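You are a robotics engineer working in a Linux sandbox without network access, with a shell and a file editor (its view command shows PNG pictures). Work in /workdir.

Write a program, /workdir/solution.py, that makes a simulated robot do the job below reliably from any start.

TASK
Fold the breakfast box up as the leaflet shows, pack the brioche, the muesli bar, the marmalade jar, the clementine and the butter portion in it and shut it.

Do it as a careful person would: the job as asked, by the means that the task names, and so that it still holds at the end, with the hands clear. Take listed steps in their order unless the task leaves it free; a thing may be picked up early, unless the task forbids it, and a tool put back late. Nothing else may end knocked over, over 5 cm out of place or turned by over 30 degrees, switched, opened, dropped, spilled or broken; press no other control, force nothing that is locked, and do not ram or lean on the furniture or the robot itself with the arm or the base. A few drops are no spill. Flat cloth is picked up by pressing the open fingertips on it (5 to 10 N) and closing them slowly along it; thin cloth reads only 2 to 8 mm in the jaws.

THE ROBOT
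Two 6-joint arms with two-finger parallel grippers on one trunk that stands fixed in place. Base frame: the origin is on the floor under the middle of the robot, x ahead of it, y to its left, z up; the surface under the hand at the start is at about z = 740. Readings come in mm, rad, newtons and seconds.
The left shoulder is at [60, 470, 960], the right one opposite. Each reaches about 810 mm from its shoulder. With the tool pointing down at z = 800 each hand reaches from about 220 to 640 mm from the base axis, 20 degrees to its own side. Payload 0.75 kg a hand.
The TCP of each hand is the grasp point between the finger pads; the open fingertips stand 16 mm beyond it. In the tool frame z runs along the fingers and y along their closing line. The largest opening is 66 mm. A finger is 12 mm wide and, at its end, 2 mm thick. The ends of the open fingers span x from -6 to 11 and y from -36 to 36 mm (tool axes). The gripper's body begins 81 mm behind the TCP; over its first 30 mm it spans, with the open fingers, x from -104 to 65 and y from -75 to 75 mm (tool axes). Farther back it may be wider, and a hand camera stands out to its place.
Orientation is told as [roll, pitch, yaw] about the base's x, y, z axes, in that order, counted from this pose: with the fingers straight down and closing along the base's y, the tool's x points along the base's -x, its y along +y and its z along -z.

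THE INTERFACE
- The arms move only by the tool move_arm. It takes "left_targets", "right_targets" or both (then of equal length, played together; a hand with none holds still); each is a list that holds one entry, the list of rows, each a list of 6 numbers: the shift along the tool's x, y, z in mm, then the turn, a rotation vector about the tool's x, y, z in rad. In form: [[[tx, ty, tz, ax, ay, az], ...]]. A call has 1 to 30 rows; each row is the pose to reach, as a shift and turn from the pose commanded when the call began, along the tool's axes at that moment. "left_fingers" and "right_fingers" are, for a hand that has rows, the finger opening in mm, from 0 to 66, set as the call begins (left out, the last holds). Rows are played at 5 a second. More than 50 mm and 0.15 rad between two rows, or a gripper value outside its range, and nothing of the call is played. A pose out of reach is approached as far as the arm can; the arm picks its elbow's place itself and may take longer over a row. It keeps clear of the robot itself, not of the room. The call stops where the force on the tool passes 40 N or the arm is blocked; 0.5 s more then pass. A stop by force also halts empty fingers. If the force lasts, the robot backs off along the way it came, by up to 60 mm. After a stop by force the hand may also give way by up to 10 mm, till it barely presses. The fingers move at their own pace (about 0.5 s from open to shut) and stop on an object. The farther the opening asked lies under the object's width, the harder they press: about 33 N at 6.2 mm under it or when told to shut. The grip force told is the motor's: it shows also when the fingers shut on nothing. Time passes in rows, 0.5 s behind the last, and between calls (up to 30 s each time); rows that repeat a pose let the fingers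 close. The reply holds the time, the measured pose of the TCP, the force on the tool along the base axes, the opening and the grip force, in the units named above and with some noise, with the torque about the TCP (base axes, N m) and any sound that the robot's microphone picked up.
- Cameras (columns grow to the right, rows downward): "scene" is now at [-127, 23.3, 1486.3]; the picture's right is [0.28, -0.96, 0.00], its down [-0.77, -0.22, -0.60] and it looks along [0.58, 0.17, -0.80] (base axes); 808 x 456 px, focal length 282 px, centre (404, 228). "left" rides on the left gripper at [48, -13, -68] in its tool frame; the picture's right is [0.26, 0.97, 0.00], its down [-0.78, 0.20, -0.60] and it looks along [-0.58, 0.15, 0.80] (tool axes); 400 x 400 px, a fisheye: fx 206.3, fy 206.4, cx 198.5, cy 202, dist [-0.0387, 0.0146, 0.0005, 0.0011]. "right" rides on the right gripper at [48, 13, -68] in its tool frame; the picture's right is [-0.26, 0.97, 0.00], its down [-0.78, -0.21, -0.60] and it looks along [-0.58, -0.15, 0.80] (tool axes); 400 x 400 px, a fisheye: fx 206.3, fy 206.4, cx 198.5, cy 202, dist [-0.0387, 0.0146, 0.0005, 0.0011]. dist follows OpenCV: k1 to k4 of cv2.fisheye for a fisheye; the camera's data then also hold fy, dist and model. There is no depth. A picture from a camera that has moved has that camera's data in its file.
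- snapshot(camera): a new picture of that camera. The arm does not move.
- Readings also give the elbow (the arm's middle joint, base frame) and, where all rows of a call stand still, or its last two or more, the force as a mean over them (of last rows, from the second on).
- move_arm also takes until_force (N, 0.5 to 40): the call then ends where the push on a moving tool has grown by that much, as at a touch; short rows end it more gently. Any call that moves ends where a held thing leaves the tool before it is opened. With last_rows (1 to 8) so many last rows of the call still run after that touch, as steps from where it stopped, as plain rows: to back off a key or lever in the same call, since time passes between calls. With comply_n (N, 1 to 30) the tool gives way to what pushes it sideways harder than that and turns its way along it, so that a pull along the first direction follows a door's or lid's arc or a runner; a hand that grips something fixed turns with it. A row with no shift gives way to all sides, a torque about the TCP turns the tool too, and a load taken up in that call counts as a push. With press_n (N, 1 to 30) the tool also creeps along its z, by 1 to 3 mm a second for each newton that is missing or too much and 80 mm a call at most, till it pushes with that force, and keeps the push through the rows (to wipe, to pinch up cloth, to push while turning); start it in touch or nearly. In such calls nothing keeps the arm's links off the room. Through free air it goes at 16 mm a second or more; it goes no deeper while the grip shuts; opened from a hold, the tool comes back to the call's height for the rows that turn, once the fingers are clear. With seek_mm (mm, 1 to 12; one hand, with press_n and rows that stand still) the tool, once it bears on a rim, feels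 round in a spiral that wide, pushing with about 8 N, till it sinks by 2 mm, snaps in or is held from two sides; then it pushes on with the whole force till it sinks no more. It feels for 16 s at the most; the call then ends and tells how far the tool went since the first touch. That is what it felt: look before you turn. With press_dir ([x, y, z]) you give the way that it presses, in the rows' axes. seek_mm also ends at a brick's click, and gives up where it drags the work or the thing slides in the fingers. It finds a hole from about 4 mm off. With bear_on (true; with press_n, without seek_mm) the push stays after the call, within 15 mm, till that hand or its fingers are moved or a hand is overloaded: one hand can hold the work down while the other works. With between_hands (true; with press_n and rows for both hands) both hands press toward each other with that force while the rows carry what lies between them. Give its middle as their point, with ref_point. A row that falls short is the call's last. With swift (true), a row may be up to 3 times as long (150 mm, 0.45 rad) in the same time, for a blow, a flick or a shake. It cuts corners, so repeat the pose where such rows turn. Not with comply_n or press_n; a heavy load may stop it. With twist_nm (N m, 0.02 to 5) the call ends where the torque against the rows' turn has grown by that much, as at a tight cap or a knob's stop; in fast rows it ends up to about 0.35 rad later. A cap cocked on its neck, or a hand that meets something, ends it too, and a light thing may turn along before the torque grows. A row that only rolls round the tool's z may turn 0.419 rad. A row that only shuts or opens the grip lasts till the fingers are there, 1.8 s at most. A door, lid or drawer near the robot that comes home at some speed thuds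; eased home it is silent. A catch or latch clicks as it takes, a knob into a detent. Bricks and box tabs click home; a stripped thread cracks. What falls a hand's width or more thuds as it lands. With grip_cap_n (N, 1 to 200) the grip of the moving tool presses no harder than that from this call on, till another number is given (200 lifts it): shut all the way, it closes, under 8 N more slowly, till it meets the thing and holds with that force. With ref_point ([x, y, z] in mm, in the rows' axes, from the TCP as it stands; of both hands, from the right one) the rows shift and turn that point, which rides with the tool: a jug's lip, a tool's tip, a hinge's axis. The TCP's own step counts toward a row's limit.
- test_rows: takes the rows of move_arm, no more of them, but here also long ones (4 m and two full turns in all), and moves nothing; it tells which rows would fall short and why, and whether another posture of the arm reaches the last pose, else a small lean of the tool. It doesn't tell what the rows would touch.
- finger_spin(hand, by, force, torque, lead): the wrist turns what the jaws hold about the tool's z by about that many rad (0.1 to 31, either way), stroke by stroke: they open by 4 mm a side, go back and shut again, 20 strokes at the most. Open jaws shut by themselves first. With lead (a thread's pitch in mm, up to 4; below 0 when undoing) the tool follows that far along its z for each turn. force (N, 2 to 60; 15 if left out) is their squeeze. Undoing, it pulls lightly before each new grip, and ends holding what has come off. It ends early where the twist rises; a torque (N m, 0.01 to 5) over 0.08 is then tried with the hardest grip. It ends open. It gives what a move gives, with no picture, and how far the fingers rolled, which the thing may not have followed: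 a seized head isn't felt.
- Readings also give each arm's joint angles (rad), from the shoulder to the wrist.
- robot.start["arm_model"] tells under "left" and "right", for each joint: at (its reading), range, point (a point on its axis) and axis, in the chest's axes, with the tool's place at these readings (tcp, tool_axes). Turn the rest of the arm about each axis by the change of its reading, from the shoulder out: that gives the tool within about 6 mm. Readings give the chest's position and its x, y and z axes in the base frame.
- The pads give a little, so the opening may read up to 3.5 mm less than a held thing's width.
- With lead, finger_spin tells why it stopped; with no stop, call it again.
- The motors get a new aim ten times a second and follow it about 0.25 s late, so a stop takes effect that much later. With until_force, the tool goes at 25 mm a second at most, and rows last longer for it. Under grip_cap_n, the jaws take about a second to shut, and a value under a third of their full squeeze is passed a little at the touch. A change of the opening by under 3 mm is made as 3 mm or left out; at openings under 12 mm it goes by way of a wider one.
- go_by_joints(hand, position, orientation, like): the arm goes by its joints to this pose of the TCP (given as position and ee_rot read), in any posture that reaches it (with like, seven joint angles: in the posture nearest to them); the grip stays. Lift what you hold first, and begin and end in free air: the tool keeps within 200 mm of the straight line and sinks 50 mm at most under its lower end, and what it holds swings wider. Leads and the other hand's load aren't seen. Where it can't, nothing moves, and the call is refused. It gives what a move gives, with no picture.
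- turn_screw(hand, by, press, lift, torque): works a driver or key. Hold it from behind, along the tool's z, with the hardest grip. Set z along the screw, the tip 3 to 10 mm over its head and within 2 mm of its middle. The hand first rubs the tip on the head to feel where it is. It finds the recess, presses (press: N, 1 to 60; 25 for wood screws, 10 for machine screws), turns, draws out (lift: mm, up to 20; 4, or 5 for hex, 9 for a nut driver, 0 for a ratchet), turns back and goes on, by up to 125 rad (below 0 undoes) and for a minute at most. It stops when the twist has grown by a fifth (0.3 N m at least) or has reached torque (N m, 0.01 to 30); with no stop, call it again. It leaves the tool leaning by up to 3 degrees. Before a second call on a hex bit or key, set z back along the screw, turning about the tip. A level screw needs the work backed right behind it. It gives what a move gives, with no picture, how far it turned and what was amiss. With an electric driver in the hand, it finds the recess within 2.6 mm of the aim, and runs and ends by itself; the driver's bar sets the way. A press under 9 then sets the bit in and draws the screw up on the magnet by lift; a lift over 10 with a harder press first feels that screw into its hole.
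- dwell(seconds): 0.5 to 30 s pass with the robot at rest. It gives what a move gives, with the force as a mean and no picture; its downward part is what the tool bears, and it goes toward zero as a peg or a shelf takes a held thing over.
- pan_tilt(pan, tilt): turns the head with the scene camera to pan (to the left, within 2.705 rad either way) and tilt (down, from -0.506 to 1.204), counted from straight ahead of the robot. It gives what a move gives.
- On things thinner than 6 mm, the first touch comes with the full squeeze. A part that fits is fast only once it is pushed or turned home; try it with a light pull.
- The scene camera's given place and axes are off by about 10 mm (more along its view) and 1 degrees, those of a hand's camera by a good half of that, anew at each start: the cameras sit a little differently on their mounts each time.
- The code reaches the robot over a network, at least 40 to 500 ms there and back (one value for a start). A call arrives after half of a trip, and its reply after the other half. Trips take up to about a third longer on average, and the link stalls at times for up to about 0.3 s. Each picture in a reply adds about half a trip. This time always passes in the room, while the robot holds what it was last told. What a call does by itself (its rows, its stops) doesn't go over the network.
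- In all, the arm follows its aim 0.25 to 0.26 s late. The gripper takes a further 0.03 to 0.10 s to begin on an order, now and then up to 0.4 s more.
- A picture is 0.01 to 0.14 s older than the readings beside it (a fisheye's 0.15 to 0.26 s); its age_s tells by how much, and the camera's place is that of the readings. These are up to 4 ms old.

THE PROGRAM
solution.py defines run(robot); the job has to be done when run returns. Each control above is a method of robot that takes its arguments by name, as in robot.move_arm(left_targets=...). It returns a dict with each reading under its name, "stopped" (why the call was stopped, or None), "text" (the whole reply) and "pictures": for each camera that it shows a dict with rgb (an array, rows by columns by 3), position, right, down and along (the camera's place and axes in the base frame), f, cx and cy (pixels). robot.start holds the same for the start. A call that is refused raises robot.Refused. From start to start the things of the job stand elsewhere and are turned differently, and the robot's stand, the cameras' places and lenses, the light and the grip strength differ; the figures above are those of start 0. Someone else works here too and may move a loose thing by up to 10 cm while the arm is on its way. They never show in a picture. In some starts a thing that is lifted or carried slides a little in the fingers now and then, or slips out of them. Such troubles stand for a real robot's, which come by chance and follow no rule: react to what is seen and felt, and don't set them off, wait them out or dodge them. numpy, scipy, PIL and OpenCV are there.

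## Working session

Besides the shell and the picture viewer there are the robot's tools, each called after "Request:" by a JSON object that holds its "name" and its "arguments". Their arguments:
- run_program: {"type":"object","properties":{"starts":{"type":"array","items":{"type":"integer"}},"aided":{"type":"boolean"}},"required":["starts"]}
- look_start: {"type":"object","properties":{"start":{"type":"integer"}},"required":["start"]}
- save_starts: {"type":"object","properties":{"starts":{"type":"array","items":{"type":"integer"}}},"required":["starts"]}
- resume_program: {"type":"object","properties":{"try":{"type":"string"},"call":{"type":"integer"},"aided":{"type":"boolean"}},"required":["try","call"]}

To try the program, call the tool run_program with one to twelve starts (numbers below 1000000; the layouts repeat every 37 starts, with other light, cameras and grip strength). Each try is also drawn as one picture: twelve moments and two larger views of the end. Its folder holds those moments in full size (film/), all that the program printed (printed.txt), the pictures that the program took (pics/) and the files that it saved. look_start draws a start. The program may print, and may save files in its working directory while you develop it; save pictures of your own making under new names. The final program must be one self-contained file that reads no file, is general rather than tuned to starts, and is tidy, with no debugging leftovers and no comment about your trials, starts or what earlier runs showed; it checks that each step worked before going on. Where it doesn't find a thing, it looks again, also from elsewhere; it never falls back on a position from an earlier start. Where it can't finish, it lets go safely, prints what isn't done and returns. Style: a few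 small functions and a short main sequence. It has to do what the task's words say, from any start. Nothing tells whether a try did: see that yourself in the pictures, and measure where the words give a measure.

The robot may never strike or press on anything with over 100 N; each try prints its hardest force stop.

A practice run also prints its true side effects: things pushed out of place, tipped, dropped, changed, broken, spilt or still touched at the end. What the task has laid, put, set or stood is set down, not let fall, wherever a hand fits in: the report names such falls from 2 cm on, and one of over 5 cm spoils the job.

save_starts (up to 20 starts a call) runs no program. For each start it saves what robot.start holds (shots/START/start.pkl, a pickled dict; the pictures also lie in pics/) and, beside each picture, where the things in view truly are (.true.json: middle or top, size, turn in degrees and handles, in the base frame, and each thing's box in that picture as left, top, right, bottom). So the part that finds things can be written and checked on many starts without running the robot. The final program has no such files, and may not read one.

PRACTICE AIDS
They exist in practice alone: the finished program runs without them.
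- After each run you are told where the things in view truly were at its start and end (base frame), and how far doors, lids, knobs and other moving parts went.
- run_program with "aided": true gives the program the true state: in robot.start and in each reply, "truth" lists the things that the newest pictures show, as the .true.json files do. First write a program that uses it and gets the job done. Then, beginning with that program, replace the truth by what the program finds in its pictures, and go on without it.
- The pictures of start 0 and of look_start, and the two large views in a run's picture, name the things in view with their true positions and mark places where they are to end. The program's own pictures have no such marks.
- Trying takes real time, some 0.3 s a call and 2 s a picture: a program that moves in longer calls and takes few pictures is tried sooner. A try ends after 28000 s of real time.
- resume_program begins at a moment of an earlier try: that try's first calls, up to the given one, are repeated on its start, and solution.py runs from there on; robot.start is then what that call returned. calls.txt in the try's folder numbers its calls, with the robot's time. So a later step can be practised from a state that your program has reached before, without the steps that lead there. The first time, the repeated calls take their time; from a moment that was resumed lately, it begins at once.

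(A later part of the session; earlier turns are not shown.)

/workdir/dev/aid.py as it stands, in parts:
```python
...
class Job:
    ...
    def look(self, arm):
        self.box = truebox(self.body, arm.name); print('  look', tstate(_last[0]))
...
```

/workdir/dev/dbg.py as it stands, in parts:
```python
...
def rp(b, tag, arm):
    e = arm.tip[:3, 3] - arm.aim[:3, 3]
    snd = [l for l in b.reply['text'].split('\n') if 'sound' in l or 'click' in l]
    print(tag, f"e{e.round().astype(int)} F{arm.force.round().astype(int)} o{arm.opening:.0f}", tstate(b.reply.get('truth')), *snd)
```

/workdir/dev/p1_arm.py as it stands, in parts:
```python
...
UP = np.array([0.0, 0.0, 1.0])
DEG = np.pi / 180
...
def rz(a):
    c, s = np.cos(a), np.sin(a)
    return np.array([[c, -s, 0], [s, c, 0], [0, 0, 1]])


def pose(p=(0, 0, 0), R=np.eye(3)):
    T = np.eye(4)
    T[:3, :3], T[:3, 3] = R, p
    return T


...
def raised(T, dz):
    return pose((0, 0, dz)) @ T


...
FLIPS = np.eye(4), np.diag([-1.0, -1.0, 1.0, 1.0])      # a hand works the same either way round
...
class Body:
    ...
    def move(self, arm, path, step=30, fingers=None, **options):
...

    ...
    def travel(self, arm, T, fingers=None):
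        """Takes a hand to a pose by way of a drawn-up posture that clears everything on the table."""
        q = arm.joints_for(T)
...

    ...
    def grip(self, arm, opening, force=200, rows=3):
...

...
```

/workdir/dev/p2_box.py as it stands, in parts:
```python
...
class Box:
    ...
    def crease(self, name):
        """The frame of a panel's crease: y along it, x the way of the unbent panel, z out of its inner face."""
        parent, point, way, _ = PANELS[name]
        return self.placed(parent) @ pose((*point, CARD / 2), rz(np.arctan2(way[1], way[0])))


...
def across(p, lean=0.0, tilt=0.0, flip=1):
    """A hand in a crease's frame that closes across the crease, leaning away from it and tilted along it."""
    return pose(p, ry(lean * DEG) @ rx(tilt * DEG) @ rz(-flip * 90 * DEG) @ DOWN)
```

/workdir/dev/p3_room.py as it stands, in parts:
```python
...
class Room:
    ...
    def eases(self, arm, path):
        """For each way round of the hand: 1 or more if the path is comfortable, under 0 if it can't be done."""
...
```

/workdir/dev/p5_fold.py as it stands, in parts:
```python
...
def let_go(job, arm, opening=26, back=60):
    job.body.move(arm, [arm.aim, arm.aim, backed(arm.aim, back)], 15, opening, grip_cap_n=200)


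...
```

Request:
{"name": "resume_program", "arguments": {"try": "054_start26", "call": 168, "aided": true}}

```text
start 26: the program ran to its end; ended at 576 s after 50 calls; force stops 0; side effects: bb box inner is still touched; bb box right side is still touched; picture: runs/068_start26/film.png
truly, at the start (base frame, mm): breakfast box middle [423.0, -117.0, 741.0], turned 168.0 degrees; brioche middle [413.0, 219.0, 757.0], turned -7.0 degrees; breakfast box inside top [422.0, -119.0, 743.0], turned 168.0 degrees; muesli bar middle [411.0, 337.0, 749.0], turned 127.0 degrees; marmalade jar middle [664.0, 177.0, 760.0], turned 74.0 degrees; clementine middle [554.0, 393.0, 759.0], turned 70.0 degrees; butter portion middle [271.0, 197.0, 748.0], turned 11.0 degrees; breakfast box right side middle [295.0, -90.0, 741.0], turned to 0.0 degrees (shut 90.0, open 0.0); breakfast box right front ear middle [320.0, 30.0, 741.0], turned to -0.0 degrees (shut 90.0, open 0.0); breakfast box right back ear middle [270.0, -210.0, 741.0], turned to 0.0 degrees (shut 90.0, open 0.0); breakfast box front wall middle [449.0, 6.0, 741.0], turned to -0.0 degrees (shut 90.0, open 0.0); breakfast box wall top middle [455.0, 38.0, 741.0], turned to -0.0 degrees (shut 90.0, open 0.0); breakfast box back wall middle [397.0, -240.0, 741.0], turned to -0.0 degrees (shut 90.0, open 0.0); breakfast box inner wall middle [462.0, 69.0, 741.0], turned to -0.0 degrees (shut 90.0, open 0.0); breakfast box right lid wing middle [254.0, -337.0, 741.0], turned to 0.0 degrees (shut 90.0, open 0.0); breakfast box left side middle [551.0, -144.0, 741.0], turned to 0.0 degrees (shut 90.0, open 0.0)
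truly, at the end (base frame, mm): breakfast box middle [426.0, -206.0, 742.0], turned 149.0 degrees; brioche middle [413.0, 219.0, 757.0], turned -7.0 degrees; breakfast box inside top [425.0, -208.0, 743.0], turned 149.0 degrees; muesli bar middle [411.0, 337.0, 749.0], turned 127.0 degrees; marmalade jar middle [664.0, 177.0, 760.0], turned 74.0 degrees; clementine middle [554.0, 393.0, 759.0], turned 70.0 degrees; butter portion middle [271.0, 197.0, 748.0], turned 11.0 degrees; breakfast box inner wall middle [464.0, -143.0, 775.0], turned to 49.2 degrees (shut 90.0, open 0.0); breakfast box wall top middle [474.0, -126.0, 799.0], turned to 96.8 degrees (shut 90.0, open 0.0); breakfast box front wall middle [476.0, -123.0, 771.0], turned to 90.0 degrees (shut 90.0, open 0.0); breakfast box left front ear middle [536.0, -163.0, 771.0], turned to 89.6 degrees (shut 90.0, open 0.0); breakfast box right side middle [339.0, -154.0, 771.0], turned to 90.0 degrees (shut 90.0, open 0.0); breakfast box left side middle [513.0, -258.0, 771.0], turned to 90.0 degrees (shut 90.0, open 0.0); breakfast box right back ear middle [307.0, -259.0, 771.0], turned to 64.3 degrees (shut 90.0, open 0.0); breakfast box left back ear middle [437.0, -332.0, 771.0], turned to 70.9 degrees (shut 90.0, open 0.0); breakfast box back wall middle [362.0, -314.0, 742.0], turned to -0.0 degrees (shut 90.0, open 0.0)
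truly, parts that move: breakfast box right side turns from 90 (shut) to 0 (open) degrees: 0 at the start, 0 to 90.9 on the way, 90 at the end; breakfast box right front ear turns from 90 (shut) to 0 (open) degrees: -0 at the start, -0 to 95.5 on the way, 90 at the end; breakfast box right back ear turns from 90 (shut) to 0 (open) degrees: 0 at the start, 0 to 64.3 on the way, 64.3 at the end; breakfast box front wall turns from 90 (shut) to 0 (open) degrees: -0 at the start, -0.6 to 90.6 on the way, 90 at the end; breakfast box wall top turns from 90 (shut) to 0 (open) degrees: -0 at the start, -0 to 97.2 on the way, 96.8 at the end; breakfast box back wall turns from 90 (shut) to 0 (open) degrees: -0 at the start, -0.2 to 1.8 on the way, -0 at the end; breakfast box inner wall turns from 90 (shut) to 0 (open) degrees: -0 at the start, -0 to 49.4 on the way, 49.2 at the end; breakfast box right lid wing turns from 90 (shut) to 0 (open) degrees: 0 at the start, 0 to 0.2 on the way, 0.2 at the end
frame [ 425. -200.] -28 foot 0.6 [0.7, 0.9, 2.8] 0s
  look box[424, -272, 742] 19 t0 far=84 farBE=71 farFE=75 nearFE=75 nearBE=64 near=87 
  look box[424, -202, 742] -27 t0 
frame [ 424. -202.] -27 foot 0.6 [0.9, 0.8, 2.7] 0s
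  look box[424, -202, 742] -27 t0 
roll e[ 0 -6  2] F[-11  11   0] o0 box[425, -201, 742] -27 t1 inner=6 near=91 top=7 nearFE=89 front=77 farFE=86 
roll e[-1 -2  0] F[3 2 7] o44 box[426, -203, 741] -28 t0 inner=22 top=37 front=90 farFE=96 
roll e[ 3 -2 13] F[-8 15 22] o44 box[426, -206, 741] -29 t0 nearFE=95 inner=48 top=35 
alone e[ 3 -3 13] F[-5 12 19] o44 box[426, -208, 741] -29 t0 far=80 
  look box[426, -208, 741] -29 t0 
far e[ 3 -4 13] F[-4 11 19] o44 box[426, -208, 741] -29 t0 far=91 nearFE=90 farFE=90 
198 e[ 2 -7 18] F[-8 17 20] o44 box[426, -209, 741] -29 t0 top=40 
210 e[  1 -10  22] F[-10  18  24] o45 box[426, -210, 741] -29 t0 top=45 
222 e[ -1 -14  28] F[-6 11 24] o45 box[426, -210, 741] -29 t0 top=46 
closing e[  3 -12  31] F[ 1 -3 18] o17 box[427, -213, 741] -30 t0 top=60 inner=49 front=88 
10 e[  3 -12  31] F[-1  3 20] o17 box[427, -213, 741] -30 t0 near=89 
14 e[  4 -10  30] F[-2  6 19] o14 box[427, -213, 741] -30 t0 top=66 
20 e[  5 -10  30] F[-1  1 21] o5 box[427, -213, 741] -30 t0 top=88 inner=30 front=90 
  look box[427, -213, 741] -30 t0 
10 e[-3 -1 -2] F[-6 -3 15] o8 box[427, -213, 742] -30 t0 top=90 
5.0
20 e[-3 -2 -3] F[ 2  1 21] o8 box[427, -213, 741] -30 t0 top=93 inner=28 
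5.0
0 e[  5 -10  30] F[ 1 -1 18] o6 box[427, -213, 741] -30 t0 top=95 
5.8
13 e[  3 -11  30] F[ 2 -2 17] o12 box[426, -213, 741] -30 t0 
12.2
17 e[  2 -13  31] F[ 4 -7 17] o17 box[426, -213, 741] -30 t0 
16.6
30 e[-10  -8   3] F[ 0 -4  5] o31 box[425, -211, 741] -30 t0 top=97 inner=48 
31.0
  look box[426, -206, 741] -31 t0
```

```bash
cd /workdir; tail -2 runs/068_start26/calls.txt | tr '\n' ';'; cat > dev/e39.py <<'EOF'
FOODY = 40
def run(robot):
    job = Job(robot, 26, {'far': 87, 'near': 85, 'far front ear': 90, 'near front ear': 90, 'far back ear': 71, 'near back ear': 64})
    b = job.body; L, R = b.left, b.right
    def at(x, z, u=55): return job.box.crease('front') @ across((x, -u, z), 0, -5)
    e = job.room.eases(R, np.array([at(-25, 100), at(-4, 25)])); print(e, [(job.box.frame[:3, 0] @ (at(0, 0) @ f)[:3, 0]) for f in FLIPS])
    flip = min(FLIPS, key=lambda f: job.box.frame[:3, 0] @ (at(0, 0) @ f)[:3, 0])
    b.move(R, [raised(R.aim, 30), pose(job.box.frame[:3, 1] * -110) @ raised(R.aim, 30)])
    b.travel(R, at(-110, 130) @ flip, 66); b.move(R, [at(-25, 100) @ flip]); job.look(R)
    b.move(R, [at(-25, 27) @ flip], 8); rp(b, 'down', R)
    b.move(R, [(at(x, 27) @ flip, -3 * UP) for x in np.linspace(-25, -4, 6)], fingers=0, grip_cap_n=10); rp(b, 'close', R)
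    for cap in (14, 200): b.grip(R, 0, cap); rp(b, cap, R)
    let_go(job, L, 60); rp(b, 'left', R)
    b.move(R, [(at(-4, 27) @ flip, -8 * UP)]); rp(b, 'push', R)
    let_go(job, R, 40); job.look(R)
EOF
./mk dev/e39.py
```

```text
217 575.3 s move_arm;218 575.5 s snapshot;
```

Request:
{"name": "resume_program", "arguments": {"try": "068_start26", "call": 218, "aided": true}}

```text
start 26: the program ran to its end; ended at 599 s after 13 calls; force stops 0; side effects: none; picture: runs/069_start26/film.png
truly, at the start (base frame, mm): breakfast box middle [423.0, -117.0, 741.0], turned 168.0 degrees; brioche middle [413.0, 219.0, 757.0], turned -7.0 degrees; breakfast box inside top [422.0, -119.0, 743.0], turned 168.0 degrees; muesli bar middle [411.0, 337.0, 749.0], turned 127.0 degrees; marmalade jar middle [664.0, 177.0, 760.0], turned 74.0 degrees; clementine middle [554.0, 393.0, 759.0], turned 70.0 degrees; butter portion middle [271.0, 197.0, 748.0], turned 11.0 degrees; breakfast box right side middle [295.0, -90.0, 741.0], turned to 0.0 degrees (shut 90.0, open 0.0); breakfast box right front ear middle [320.0, 30.0, 741.0], turned to -0.0 degrees (shut 90.0, open 0.0); breakfast box right back ear middle [270.0, -210.0, 741.0], turned to 0.0 degrees (shut 90.0, open 0.0); breakfast box front wall middle [449.0, 6.0, 741.0], turned to -0.0 degrees (shut 90.0, open 0.0); breakfast box wall top middle [455.0, 38.0, 741.0], turned to -0.0 degrees (shut 90.0, open 0.0); breakfast box back wall middle [397.0, -240.0, 741.0], turned to -0.0 degrees (shut 90.0, open 0.0); breakfast box inner wall middle [462.0, 69.0, 741.0], turned to -0.0 degrees (shut 90.0, open 0.0); breakfast box right lid wing middle [254.0, -337.0, 741.0], turned to 0.0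 degrees (shut 90.0, open 0.0); breakfast box left side middle [551.0, -144.0, 741.0], turned to 0.0 degrees (shut 90.0, open 0.0)
truly, at the end (base frame, mm): breakfast box middle [427.0, -207.0, 741.0], turned 148.0 degrees; brioche middle [413.0, 219.0, 757.0], turned -7.0 degrees; breakfast box inside top [426.0, -208.0, 743.0], turned 148.0 degrees; muesli bar middle [411.0, 337.0, 749.0], turned 127.0 degrees; marmalade jar middle [664.0, 177.0, 760.0], turned 74.0 degrees; clementine middle [554.0, 393.0, 759.0], turned 70.0 degrees; butter portion middle [271.0, 197.0, 748.0], turned 11.0 degrees; breakfast box inner wall middle [483.0, -116.0, 810.0], turned to 36.6 degrees (shut 90.0, open 0.0); breakfast box left front ear middle [541.0, -164.0, 772.0], turned to 84.2 degrees (shut 90.0, open 0.0); breakfast box wall top middle [496.0, -95.0, 790.0], turned to 57.1 degrees (shut 90.0, open 0.0); breakfast box front wall middle [487.0, -109.0, 764.0], turned to 51.6 degrees (shut 90.0, open 0.0); breakfast box right side middle [339.0, -152.0, 771.0], turned to 86.4 degrees (shut 90.0, open 0.0); breakfast box left side middle [515.0, -261.0, 771.0], turned to 86.0 degrees (shut 90.0, open 0.0); breakfast box right back ear middle [306.0, -257.0, 772.0], turned to 64.3 degrees (shut 90.0, open 0.0); breakfast box left back ear middle [438.0, -334.0, 772.0], turned to 70.9 degrees (shut 90.0, open 0.0); breakfast box back wall middle [361.0, -314.0, 742.0], turned to 0.0 degrees (shut 90.0, open 0.0)
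truly, parts that move: breakfast box right side turns from 90 (shut) to 0 (open) degrees: 0 at the start, 0 to 90.9 on the way, 86.4 at the end; breakfast box right front ear turns from 90 (shut) to 0 (open) degrees: -0 at the start, -0 to 95.5 on the way, 89.6 at the end; breakfast box right back ear turns from 90 (shut) to 0 (open) degrees: 0 at the start, 0 to 64.3 on the way, 64.3 at the end; breakfast box front wall turns from 90 (shut) to 0 (open) degrees: -0 at the start, -0.6 to 90.6 on the way, 51.6 at the end; breakfast box wall top turns from 90 (shut) to 0 (open) degrees: -0 at the start, -0 to 97.2 on the way, 57.1 at the end; breakfast box back wall turns from 90 (shut) to 0 (open) degrees: -0 at the start, -0.2 to 1.8 on the way, 0 at the end; breakfast box inner wall turns from 90 (shut) to 0 (open) degrees: -0 at the start, -0 to 66.5 on the way, 36.6 at the end; breakfast box right lid wing turns from 90 (shut) to 0 (open) degrees: 0 at the start, 0 to 0.2 on the way, 0.2 at the end
[2.  2.1] [np.float64(-0.9961946980917455), np.float64(0.9961946980917455)]
  look box[424, -206, 741] -32 t0 inner=52 top=96 front=89 near=90 farFE=90 far=90 nearBE=64 farBE=71 
down e[4 1 2] F[-1  0  2] o66 box[424, -206, 741] -32 t0 
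close e[ 3 -2 -1] F[-9 -7  2] o35 box[430, -203, 741] -29 t0 
14 e[ 3 -1 -1] F[-6 -5  3] o20 box[428, -204, 742] -30 t0 inner=65 
200 e[ 3 -1 -1] F[-6 -5  3] o20 box[428, -204, 741] -30 t0 
left e[ 2  0 -1] F[-5 -4  3] o20 box[427, -203, 741] -30 t0 
push e[ 2  0 -1] F[ 2  1 12] o20 box[427, -203, 741] -30 t0 
  look box[427, -207, 741] -32 t0 inner=37 farFE=84 top=57 front=52 near=86 far=86
```

```bash
cd /workdir; cat > dev/e39.py <<'EOF'
FOODY = 40
def run(robot):
    job = Job(robot, 26, {'far': 87, 'near': 85, 'far front ear': 90, 'near front ear': 90, 'far back ear': 71, 'near back ear': 64})
    b = job.body; L, R = b.left, b.right
    let_go(job, R); job.look(R)
    def at(z, u=75, x=-5): return job.box.crease('front') @ across((x, -u, z), -33) @ pose(R=rz(90 * DEG))
    print(job.room.eases(R, np.array([at(100), at(63)])))
    flip = max(FLIPS, key=lambda f: (at(0) @ f)[2, 0])
    b.travel(R, at(120, 100, -90) @ flip, 10); b.move(R, [at(100) @ flip]); job.look(R)
    b.move(R, [at(80) @ flip], 5, free=True)
    for f in (10, 20):
        b.move(R, [(at(65) @ flip, -UP * f)] * 4, 5); rp(b, f, R); print(L.opening)
    for w in (0, 13, 17, 30):
        b.grip(L, w, 5 + w * 5, rows=6); rp(b, w, L); print(L.opening)
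    b.move(R, [at(100) @ flip], 10); job.look(R)
EOF
./mk dev/e39.py
```

```text
(no output)
```

Request:
{"name": "resume_program", "arguments": {"try": "064_start26", "call": 206, "aided": true}}

```text
start 26: the program ran to its end; ended at 572 s after 15 calls; force stops 0; side effects: bb box inner is still touched; picture: runs/070_start26/film.png
truly, at the start (base frame, mm): breakfast box middle [423.0, -117.0, 741.0], turned 168.0 degrees; brioche middle [413.0, 219.0, 757.0], turned -7.0 degrees; breakfast box inside top [422.0, -119.0, 743.0], turned 168.0 degrees; muesli bar middle [411.0, 337.0, 749.0], turned 127.0 degrees; marmalade jar middle [664.0, 177.0, 760.0], turned 74.0 degrees; clementine middle [554.0, 393.0, 759.0], turned 70.0 degrees; butter portion middle [271.0, 197.0, 748.0], turned 11.0 degrees; breakfast box right side middle [295.0, -90.0, 741.0], turned to 0.0 degrees (shut 90.0, open 0.0); breakfast box right front ear middle [320.0, 30.0, 741.0], turned to -0.0 degrees (shut 90.0, open 0.0); breakfast box right back ear middle [270.0, -210.0, 741.0], turned to 0.0 degrees (shut 90.0, open 0.0); breakfast box front wall middle [449.0, 6.0, 741.0], turned to -0.0 degrees (shut 90.0, open 0.0); breakfast box wall top middle [455.0, 38.0, 741.0], turned to -0.0 degrees (shut 90.0, open 0.0); breakfast box back wall middle [397.0, -240.0, 741.0], turned to -0.0 degrees (shut 90.0, open 0.0); breakfast box inner wall middle [462.0, 69.0, 741.0], turned to -0.0 degrees (shut 90.0, open 0.0); breakfast box right lid wing middle [254.0, -337.0, 741.0], turned to 0.0 degrees (shut 90.0, open 0.0); breakfast box left side middle [551.0, -144.0, 741.0], turned to 0.0 degrees (shut 90.0, open 0.0)
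truly, at the end (base frame, mm): breakfast box middle [356.0, -200.0, 742.0], turned 176.0 degrees; brioche middle [413.0, 219.0, 757.0], turned -7.0 degrees; breakfast box inside top [356.0, -202.0, 743.0], turned 176.0 degrees; muesli bar middle [411.0, 337.0, 749.0], turned 127.0 degrees; marmalade jar middle [664.0, 177.0, 760.0], turned 74.0 degrees; clementine middle [554.0, 393.0, 759.0], turned 70.0 degrees; butter portion middle [271.0, 197.0, 748.0], turned 11.0 degrees; breakfast box inner wall middle [361.0, -123.0, 780.0], turned to 90.5 degrees (shut 90.0, open 0.0); breakfast box wall top middle [362.0, -104.0, 801.0], turned to 57.9 degrees (shut 90.0, open 0.0); breakfast box front wall middle [363.0, -102.0, 771.0], turned to 87.1 degrees (shut 90.0, open 0.0); breakfast box right front ear middle [290.0, -102.0, 771.0], turned to 89.4 degrees (shut 90.0, open 0.0); breakfast box left side middle [458.0, -207.0, 771.0], turned to 89.6 degrees (shut 90.0, open 0.0); breakfast box right side middle [255.0, -194.0, 771.0], turned to 89.8 degrees (shut 90.0, open 0.0); breakfast box left back ear middle [424.0, -307.0, 771.0], turned to 70.9 degrees (shut 90.0, open 0.0); breakfast box right back ear middle [275.0, -301.0, 771.0], turned to 64.3 degrees (shut 90.0, open 0.0); breakfast box back wall middle [348.0, -326.0, 742.0], turned to -0.0 degrees (shut 90.0, open 0.0)
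truly, parts that move: breakfast box right side turns from 90 (shut) to 0 (open) degrees: 0 at the start, 0 to 91.5 on the way, 89.8 at the end; breakfast box right front ear turns from 90 (shut) to 0 (open) degrees: -0 at the start, -0 to 90 on the way, 89.4 at the end; breakfast box right back ear turns from 90 (shut) to 0 (open) degrees: 0 at the start, 0 to 64.3 on the way, 64.3 at the end; breakfast box front wall turns from 90 (shut) to 0 (open) degrees: -0 at the start, -0 to 90.5 on the way, 87.1 at the end; breakfast box wall top turns from 90 (shut) to 0 (open) degrees: -0 at the start, -0 to 75.4 on the way, 57.9 at the end; breakfast box back wall turns from 90 (shut) to 0 (open) degrees: -0 at the start, -2.4 to -0 on the way, -0 at the end; breakfast box inner wall turns from 90 (shut) to 0 (open) degrees: -0 at the start, -0 to 121.6 on the way, 90.5 at the end; breakfast box right lid wing turns from 90 (shut) to 0 (open) degrees: 0 at the start, 0 to 0 on the way, 0 at the end
  look box[355, -202, 743] -4 t1 inner=120 front=90 top=59 nearFE=90 near=92 nearBE=64 far=90 farBE=71 
[3.2 3.2]
  look box[355, -202, 743] -4 t1 
10 e[-4  0 -2] F[-4 -2 17] o9 box[355, -202, 745] -4 t2 back=-2 
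8.3
20 e[-4  0 -2] F[ 1  1 27] o9 box[356, -202, 745] -4 t2 
8.3
0 e[1 0 1] F[-5 16 -5] o9 box[356, -202, 745] -4 t2 inner=112 top=68 
9.0
13 e[ 0 -3  1] F[ 2 -1  0] o14 box[356, -203, 742] -4 t0 top=75 inner=96 back=-0 
14.0
17 e[-2 -3  1] F[ 1 -2 -3] o17 box[356, -203, 742] -4 t0 
16.9
30 e[-2 -4  4] F[-3  7 -2] o30 box[356, -203, 742] -4 t0 
29.9
  look box[356, -200, 742] -4 t0 inner=90 top=58 front=87 near=90
```

```bash
cd /workdir && cat mk && wc -l dev/*.py && cat dev/p1_arm.py
```

```text
#!/bin/sh
cd /workdir; cat dev/p1_arm.py dev/p2_box.py dev/p3_room.py dev/p5_fold.py dev/p6_front.py dev/dbg.py dev/aid.py "$@" > solution.py
    22 dev/aid.py
    20 dev/an10.py
    47 dev/an9.py
    16 dev/armfit.py
    25 dev/armfit2.py
    55 dev/dbg.py
    17 dev/e1.py
    23 dev/e10.py
    31 dev/e11.py
    15 dev/e12.py
    19 dev/e13.py
    20 dev/e14.py
    23 dev/e15.py
    22 dev/e16.py
    16 dev/e17.py
    15 dev/e18.py
    16 dev/e19.py
    17 dev/e2.py
    16 dev/e20.py
    28 dev/e21.py
    16 dev/e22.py
    22 dev/e23.py
    21 dev/e24.py
    37 dev/e25.py
    20 dev/e26.py
    40 dev/e27.py
    22 dev/e28.py
    30 dev/e29.py
    31 dev/e3.py
    25 dev/e30.py
    49 dev/e31.py
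    20 dev/e32.py
    13 dev/e33.py
    16 dev/e34.py
    28 dev/e35.py
    11 dev/e36.py
     4 dev/e37.py
     4 dev/e38.py
    15 dev/e39.py
    12 dev/e4.py
    22 dev/e5.py
    30 dev/e6.py
    23 dev/e7.py
    22 dev/e8.py
    17 dev/e9.py
    22 dev/e_cal.py
    65 dev/f1.py
    54 dev/fingfit.py
    60 dev/fitshape.py
    27 dev/flatfit.py
    30 dev/kin.py
    13 dev/lay.py
    37 dev/lib0.py
    13 dev/mont.py
    11 dev/off.py
   286 dev/p1_arm.py
    69 dev/p2_box.py
    57 dev/p3_room.py
   180 dev/p5_fold.py
    68 dev/p6_front.py
    20 dev/plan0.py
    11 dev/top.py
    23 dev/vis0.py
  2059 total
import re

import cv2
import numpy as np
from scipy.optimize import least_squares
from scipy.spatial.transform import Rotation

# ---------------------------------------------------------------- geometry (mm, rad)

UP = np.array([0.0, 0.0, 1.0])
DEG = np.pi / 180


class Trouble(Exception):
    """A step that cannot be completed."""


def unit(v):
    v = np.asarray(v, float)
    return v / (np.linalg.norm(v, axis=-1, keepdims=True) + 1e-12)


def rx(a):
    c, s = np.cos(a), np.sin(a)
    return np.array([[1, 0, 0], [0, c, -s], [0, s, c]])


def ry(a):
    c, s = np.cos(a), np.sin(a)
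    return np.array([[c, 0, s], [0, 1, 0], [-s, 0, c]])


def rz(a):
    c, s = np.cos(a), np.sin(a)
    return np.array([[c, -s, 0], [s, c, 0], [0, 0, 1]])


def pose(p=(0, 0, 0), R=np.eye(3)):
    T = np.eye(4)
    T[:3, :3], T[:3, 3] = R, p
    return T


def inv(T):
    return pose(-T[:3, :3].T @ T[:3, 3], T[:3, :3].T)


def apply(T, points):
    return np.asarray(points, float) @ T[:3, :3].T + T[:3, 3]


def turn(point, axis, angle):
    """The rigid motion that turns about a line."""
    R = cv2.Rodrigues(unit(axis) * angle)[0]
    return pose(point - R @ point, R)


def nudge(d):
    """A small rigid motion: a shift, and a turn given as mm at 200 mm."""
    return pose(d[:3], cv2.Rodrigues(np.asarray(d[3:6], float) / 200)[0])


def rotvec(R):
    return Rotation.from_matrix(R).as_rotvec()


def blend(A, B, t):
    R = A[:3, :3] @ cv2.Rodrigues(rotvec(A[:3, :3].T @ B[:3, :3]) * t)[0]
    return pose(A[:3, 3] + (B[:3, 3] - A[:3, 3]) * t, R)


def raised(T, dz):
    return pose((0, 0, dz)) @ T


# ---------------------------------------------------------------- arms

DOWN = np.diag([-1.0, 1.0, -1.0])
TIP = pose((4, 0, 16))                  # all hand poses are of the point between the fingertips
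FLIPS = np.eye(4), np.diag([-1.0, -1.0, 1.0, 1.0])      # a hand works the same either way round
UPPER_ARM, FOREARM, WRIST, CRANK = 305.9, 300.0, 199.8, 0.196
Q_LOW = np.array([-3.05, -1.81, 0.30, -3.05, 0.12, -3.05])
Q_HIGH = np.array([3.05, 1.2217, 3.10, 3.05, 2.199, 3.05])
STIFFNESS = np.array([64.0, 265.0, 227.0, 70.0, 30.0, 10.0])     # of the joints, N m/rad


def drawn_up(q):
    return np.array([q[0], 0.04, 1.44, 0.0, 1.66, q[5]])


def backed(T, distance):
    return T @ pose((0, 0, -distance))


class Arm:
    """One arm: its kinematics, its calibration and what it was last told."""

    def __init__(self, name, start):
        self.name, self.side = name, 1 if name == "right" else -1
        self.shoulder = np.array([60.0, -470.0 * self.side, 960.0])
        self.offsets = np.zeros(6)
        self.read(start)
        self.resync()

    def read(self, reply):
        R = Rotation.from_euler("xyz", reply[self.name + "_ee_rot"]).as_matrix() @ DOWN
        self.reading = pose(reply[self.name + "_position"], R)
        self.q = self.joints(self.reading)
        self.opening = reply[self.name + "_opening"]
        self.force = np.array(reply[self.name + "_contact_force"])

    def resync(self):
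        """Takes the measured pose as the commanded one, as the robot does after a stop."""
        self.told, self.goal, self.checks = self.reading, self.q, 0
        self.heading, self.strain = np.zeros(6), np.zeros(6)

    def observe(self):
        """Corrects the record of the commanded pose by where the arm came to rest in free air."""
        self.checks += 1
        self.told = blend(self.told, self.forward(self.q + self.lead(self.goal)), max(0.15, 1 / (self.checks + 0.2)))

    def forward(self, q):
        waist = rz(self.side * q[0])
        fore = waist @ ry(q[1] + q[2])
        R = fore @ rz(self.side * q[3]) @ ry(q[4]) @ rz(self.side * q[5])
        elbow = self.shoulder + (waist @ ry(q[1] + CRANK))[:, 2] * UPPER_ARM
        return pose(elbow + fore[:, 2] * FOREARM + R[:, 2] * WRIST, R)

    def joints(self, T):
        """The joint angles for a pose of the TCP, or for a stack of poses."""
        w = T[..., :3, 3] - T[..., :3, 2] * WRIST - self.shoulder
        waist = np.arctan2(w[..., 1], w[..., 0])
        bend = np.arccos(np.clip(((w * w).sum(-1) - UPPER_ARM ** 2 - FOREARM ** 2) / (2 * UPPER_ARM * FOREARM), -1, 1))
        lift = np.arctan2(np.hypot(w[..., 0], w[..., 1]), w[..., 2])
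        lift -= np.arctan2(FOREARM * np.sin(bend), UPPER_ARM + FOREARM * np.cos(bend))
        level = (T[..., 0, :3] + 1j * T[..., 1, :3]) * np.exp(-1j * waist)[..., None]
        steep = (T[..., 2, :3] + 1j * level.real) * np.exp(-1j * (lift + bend))[..., None]
        return np.stack([self.side * waist, lift - CRANK, bend + CRANK,
                         self.side * np.arctan2(level.imag[..., 2], steep.imag[..., 2]),
                         np.arccos(np.clip(steep.real[..., 2], -1, 1)),
                         self.side * np.arctan2(steep.real[..., 1], -steep.real[..., 0])], -1)

    def tip_at(self, q):
        return self.forward(q + self.offsets) @ TIP

    def joints_for(self, tip):
        return self.joints(tip @ inv(TIP)) - self.offsets

    def slack(self, tip):
        """How far the nearest joint is from its end in this pose."""
        q = self.joints_for(tip)
        return np.minimum(q - Q_LOW, Q_HIGH - q).min(-1)

    @property
    def tip(self):
        return self.tip_at(self.q)

    @property
    def aim(self):
        return self.tip_at(self.goal)

    def lead(self, q):
        """How far the joints trail their aim through friction and weight, on their present heading."""
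        elbow = UPPER_ARM * np.sin(q[1] + CRANK)
        hand = np.linalg.norm((apply(self.forward(q), (0, 0, -WRIST / 2)) - self.shoulder)[:2])
        load = (elbow + hand) / 1000 - 0.7
        friction = np.array([1.8, 14 + 14.4 * load, 6.6, 3.4, 3.2, 3.0])
        sag = np.array([0, -7.2 - 21.8 * load, 9.5 - 0.047 * (hand - elbow), 0, 0, 0])
        return (friction * self.heading + sag) / 1000

    def strain_for(self, q, force):
        """How far the soft joints must be aimed beyond q for the fingertips to exert this force."""
        here = self.tip_at(q)[:3, 3]
        return np.array([(self.tip_at(q + d)[:3, 3] - here) @ force for d in np.eye(6) / 1000]) / STIFFNESS

    def legs(self, path, step):
        """For each leg of a path of poses or (pose, force) pairs: the rows that it needs, its poses, its strains."""
        last, strain = self.aim, self.strain
        for point in path:
            T, force = point if isinstance(point, tuple) else (point, np.zeros(3))
            more = self.strain_for(self.joints_for(T), force) - strain
            span = max(np.linalg.norm(T[:3, 3] - last[:3, 3]) / step, np.abs(more).max() / 0.04,
                       np.linalg.norm(rotvec(last[:3, :3].T @ T[:3, :3])) / min(0.1, step / 80))
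            yield max(1, int(np.ceil(span))), last, T, strain, more
            last, strain = T, strain + more

    def leg_steps(self, n, start, end, strain, more):
        return [(self.joints_for(blend(start, end, t)), strain + more * t) for t in np.arange(1, n + 1) / n]

    def steps(self, path, step):
        return [s for leg in self.legs(path, step) for s in self.leg_steps(*leg)]

    def swing(self, postures):
        """Steps that turn all joints evenly from the present aim through these joint angles."""
        out = []
        for start, end in zip([self.goal, *postures], postures):
            poses = [self.forward(q) for q in np.linspace(start, end, 21)]
            hops = [inv(A) @ B for A, B in zip(poses, poses[1:])]
            pace = max(max(np.linalg.norm(D[:3, 3]) / 34, np.linalg.norm(rotvec(D[:3, :3])) / 0.115) for D in hops)
            out += [(q, np.zeros(6)) for q in np.linspace(start, end, 2 + int(20 * pace))[1:]]
        return out

    def rejoining(self, steps):
        """These steps, after a stop has put the arm off them."""
        return [tuple(s) for s in np.linspace((self.goal, self.strain), steps[0], 4)[1:-1]] + steps

    def rows(self, steps):
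        """Rows of move_arm for these steps, each leading by the joints' friction."""
        base, rows = inv(self.told), []
        for q, strain in steps:
            self.heading = np.clip(self.heading + 500 * (q + strain - self.goal - self.strain), -1, 1)
            self.goal, self.strain, self.told = q, strain, self.forward(q + strain + self.lead(q))
            D = base @ self.told
            rows.append([float(x) for x in (*D[:3, 3], *rotvec(D[:3, :3]))])
        return rows


class Body:
    """The robot: both arms and the cameras."""

    def __init__(self, robot):
        self.robot, self.reply = robot, robot.start
        self.left, self.right = Arm("left", robot.start), Arm("right", robot.start)

    def take(self, reply):
        self.reply = reply
        self.left.read(reply)
        self.right.read(reply)

    def play(self, steps, fingers={}, free=False, **options):
        """Plays lists of steps, one for each moving arm. Tells whether they ran to their end."""
        count = max(len(s) for s in steps.values())
        steps = {arm: s + s[-1:] * (count - len(s)) for arm, s in steps.items()}
        while any(steps.values()):
            call = dict(options)
            for arm in steps:
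                call[arm.name + "_targets"] = [arm.rows(steps[arm][:30])]
                if fingers.get(arm) is not None:
                    call[arm.name + "_fingers"] = float(fingers[arm])
            self.take(self.robot.move_arm(**call))
            if not self.reply["stopped"] and "out of reach" not in self.reply["text"]:
                steps = {arm: s[30:] for arm, s in steps.items()}
                continue
            for arm in steps:
                arm.resync()
            slip = re.search(r"row (\d+).*left the tool", self.reply["text"])
            if not slip:
                return False
            steps = {arm: arm.rejoining(s[int(slip[1]) - 1:]) for arm, s in steps.items()}
        if free:
            for arm in steps:
                arm.observe()
        return True

    def move(self, arm, path, step=30, fingers=None, **options):
        return self.play({arm: arm.steps(path, step)}, {arm: fingers}, **options)

    def together(self, paths, step=30, fingers={}, **options):
        """Moves both arms in step through paths of equal length."""
        steps = {arm: [] for arm in paths}
        for legs in zip(*(arm.legs(path, step) for arm, path in paths.items())):
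            for arm, leg in zip(paths, legs):
                steps[arm] += arm.leg_steps(max(other[0] for other in legs), *leg[1:])
        return self.play(steps, fingers, **options)

    def travel(self, arm, T, fingers=None):
        """Takes a hand to a pose by way of a drawn-up posture that clears everything on the table."""
        q = arm.joints_for(T)
        return self.play({arm: arm.swing([drawn_up(arm.goal), drawn_up(q), q])}, {arm: fingers}, True, grip_cap_n=200)

    def retire(self, arm):
        """Draws an arm up and turns it out of the way."""
        aside = drawn_up(np.r_[0.15, arm.goal[1:]])
        return self.play({arm: arm.swing([drawn_up(arm.goal), aside])}, free=True)

    def grip(self, arm, opening, force=200, rows=3):
        return self.play({arm: [(arm.goal, arm.strain)] * rows}, {arm: opening}, grip_cap_n=force)

    def picture(self, camera):
        return self.robot.snapshot(camera=camera)["pictures"][camera]


def reaching(arm, p, tilt):
    """A hand at p that points away from its shoulder by this many degrees and closes level."""
    d = np.asarray(p) - arm.shoulder
    return pose(p, rz(np.arctan2(d[1], d[0])) @ ry(-tilt * DEG) @ DOWN)
```

```bash
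cd /workdir && cat dev/p2_box.py dev/p3_room.py
```

```text
# ---------------------------------------------------------------- the box
# Its frame lies on the table under the middle of the floor: y points to the front wall, x to the far side.

TABLE, CARD = 740.0, 3.0


def mirrored(half):
    return half + [(-x, y) for x, y in half[::-1]]


PANELS = {      # name: parent, a point of the crease, the way that the panel runs from it, outline
    "floor": (None, (0, 0), (1, 0), mirrored([(101.5, -96.6), (101.5, 96.6)])),
    "front": ("floor", (0, 96.6), (0, 1), mirrored([(101.5, 96.6), (101.5, 154.6)])),
    "top": ("front", (0, 154.6), (0, 1), mirrored([(98.7, 154.6), (98.7, 161.5)])),
    "inner": ("top", (0, 161.5), (0, 1), mirrored([(98.7, 161.5), (95.9, 217.7), (73.7, 217.7), (73.7, 220.7),
                                                   (40.5, 220.7), (40.5, 217.7)])),
    "back": ("floor", (0, -96.6), (0, -1), mirrored([(101.5, -154.6), (101.5, -96.6)])),
    "lid": ("back", (0, -154.6), (0, -1), mirrored([(97, -337.6), (97, -154.6)])),
    "flap": ("lid", (0, -337.6), (0, -1), mirrored([(80.5, -387.8), (92.5, -337.6)])),
}
for _side, _x in (("far", 1), ("near", -1)):
    PANELS[_side] = ("floor", (101.5 * _x, 0), (_x, 0),
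                     [(x * _x, y) for x, y in ((101.5, -93.2), (159.6, -93.2), (159.6, 93.2), (101.5, 93.2))])
    PANELS[_side + " wing"] = ("lid", (97 * _x, -246), (_x, 0), [(x * _x, y) for x, y in (
        (97, -331.6), (147, -311.7), (147, -216.2), (135, -192.3), (118, -169.7), (97, -159.3))])
    for _end, _y in ((" front ear", 1), (" back ear", -1)):
        PANELS[_side + _end] = (_side, (101.5 * _x, 93.2 * _y), (0, _y), [(x * _x, y * _y) for x, y in (
            (104, 93.2), (157.7, 93.2), (157.7, 133.2), (147.6, 153.3), (104, 153.3))])


class Box:
    """Where the box lies and how far each of its creases is bent, in degrees."""

    def __init__(self, frame, angles=None):
        self.frame, self.angles = frame, dict(angles or dict.fromkeys(PANELS, 0.0))

    def placed(self, name):
        """The motion that takes a panel from the drawing of the blank to its place."""
        parent, point, way, _ = PANELS[name]
        if parent is None:
            return self.frame
        return self.placed(parent) @ turn(np.array([*point, CARD / 2]), (way[1], -way[0], 0), self.angles[name] * DEG)

    def folded(self, angles):
        return Box(self.frame, {**self.angles, **angles})

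    def outline(self, name, z=CARD / 2):
        return apply(self.placed(name), [(x, y, z) for x, y in PANELS[name][3]])

    def crease(self, name):
        """The frame of a panel's crease: y along it, x the way of the unbent panel, z out of its inner face."""
        parent, point, way, _ = PANELS[name]
        return self.placed(parent) @ pose((*point, CARD / 2), rz(np.arctan2(way[1], way[0])))


def gripping(x, y, heading):
    """A hand that holds a panel by its faces, in its crease's frame, with the fingers pointing this way (degrees)."""
    return pose((x, y, 0), rz(heading * DEG) @ np.array([[0, 0, 1], [1, 0, 0], [0, 1, 0]]))


def bent(angle):
    return pose(R=ry(-angle * DEG))


def across(p, lean=0.0, tilt=0.0, flip=1):
    """A hand in a crease's frame that closes across the crease, leaning away from it and tilted along it."""
    return pose(p, ry(lean * DEG) @ rx(tilt * DEG) @ rz(-flip * 90 * DEG) @ DOWN)


# ---------------------------------------------------------------- room to work in

HAND = np.array([(x, y, z, 1) for xs, w, zs in (((-32, 24), 75, (-86, -112)), ((-108,), 22, (-101, -151)),
                                                ((61,), 28, (-72, -110)), ((-35, 35), 35, (-240,)))
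                 for x in xs for y in (-w, w) for z in zs], float).T
LEAFLET_WIDTH, LEAFLET_HEIGHT, LEAFLET_SLOPE = 420.0, 265.0, 0.364


class Room:
    """What stands round the box: the leaflet, the table's near edge, the wall on the right and the food."""

    def __init__(self, leaflet, edge, wall):
        self.leaflet, self.edge, self.wall, self.food = leaflet, edge, wall, {}

    def gap(self, points):
        x, y, z = np.moveaxis(apply(inv(self.leaflet), points), -1, 0)
        leaflet = np.maximum(np.maximum(LEAFLET_SLOPE * z - x, np.abs(y) - LEAFLET_WIDTH / 2), z - LEAFLET_HEIGHT)
        return np.minimum(leaflet, points[..., 1] - self.wall)

    def eases(self, arm, path):
        """For each way round of the hand: 1 or more if the path is comfortable, under 0 if it can't be done."""
        out = []
        for flip in FLIPS:
            points = np.swapaxes((path @ flip)[..., :3, :] @ HAND, -1, -2)
            platform = np.maximum(points[..., 0] - 180, points[..., 2] - 836)
            gap = np.minimum(np.minimum(self.gap(points) - 5, platform), 20 * (points[..., 2] - TABLE - CARD))
            out.append(np.minimum(arm.slack(path @ flip) / 0.16, gap.min(-1) / 15).min(-1))
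        return np.array(out)

    def ease(self, arm, path):
        return self.eases(arm, path).max(0)

    def footing(self, box, frames):
        """Like ease, for the box lying at each of these frames."""
        model = Box(np.eye(4), box.angles)
        rim = np.concatenate([np.linspace(P, np.roll(P, 1, 0), 3, endpoint=False).reshape(-1, 3)
                              for P in map(model.outline, PANELS)])
        points = rim @ np.swapaxes(frames[:, :3, :3], 1, 2) + frames[:, None, :3, 3]
        score = np.minimum((self.gap(points).min(1) - 8) / 15, apply(inv(self.edge), points[:, :12])[..., 0].min(1) / 30)
        for food in self.food.values():
            gap = (np.abs(apply(inv(food.frame), points)) - food.size / 2).max(-1).min(1)
            score = np.minimum(score, 0.6 + gap / 100)
        return score

    def best_frame(self, box, tasks):
        """Where the box should lie for these pairs of an arm and a plan."""
        frames = np.array([box.frame] + [pose((x, y, TABLE), rz(a * DEG)) for x in range(320, 521, 15)
                                         for y in range(-340, 61, 20) for a in range(-42, 29, 7)])
        score = np.minimum(self.footing(box, frames), 1)
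        for arm, plan in tasks:
            alive = score > min(score.max() - 0.5, 0)
            paths = frames[alive, None] @ plan(Box(np.eye(4), box.angles))
            score[alive] = np.minimum(score[alive], self.ease(arm, paths))
        way = np.linalg.norm((frames - box.frame)[:, :2] * (200, 0, 0, 1), axis=(1, 2))
        return frames[np.argmax(score - way / 1500 - 0.2 * (way > 0))]
```

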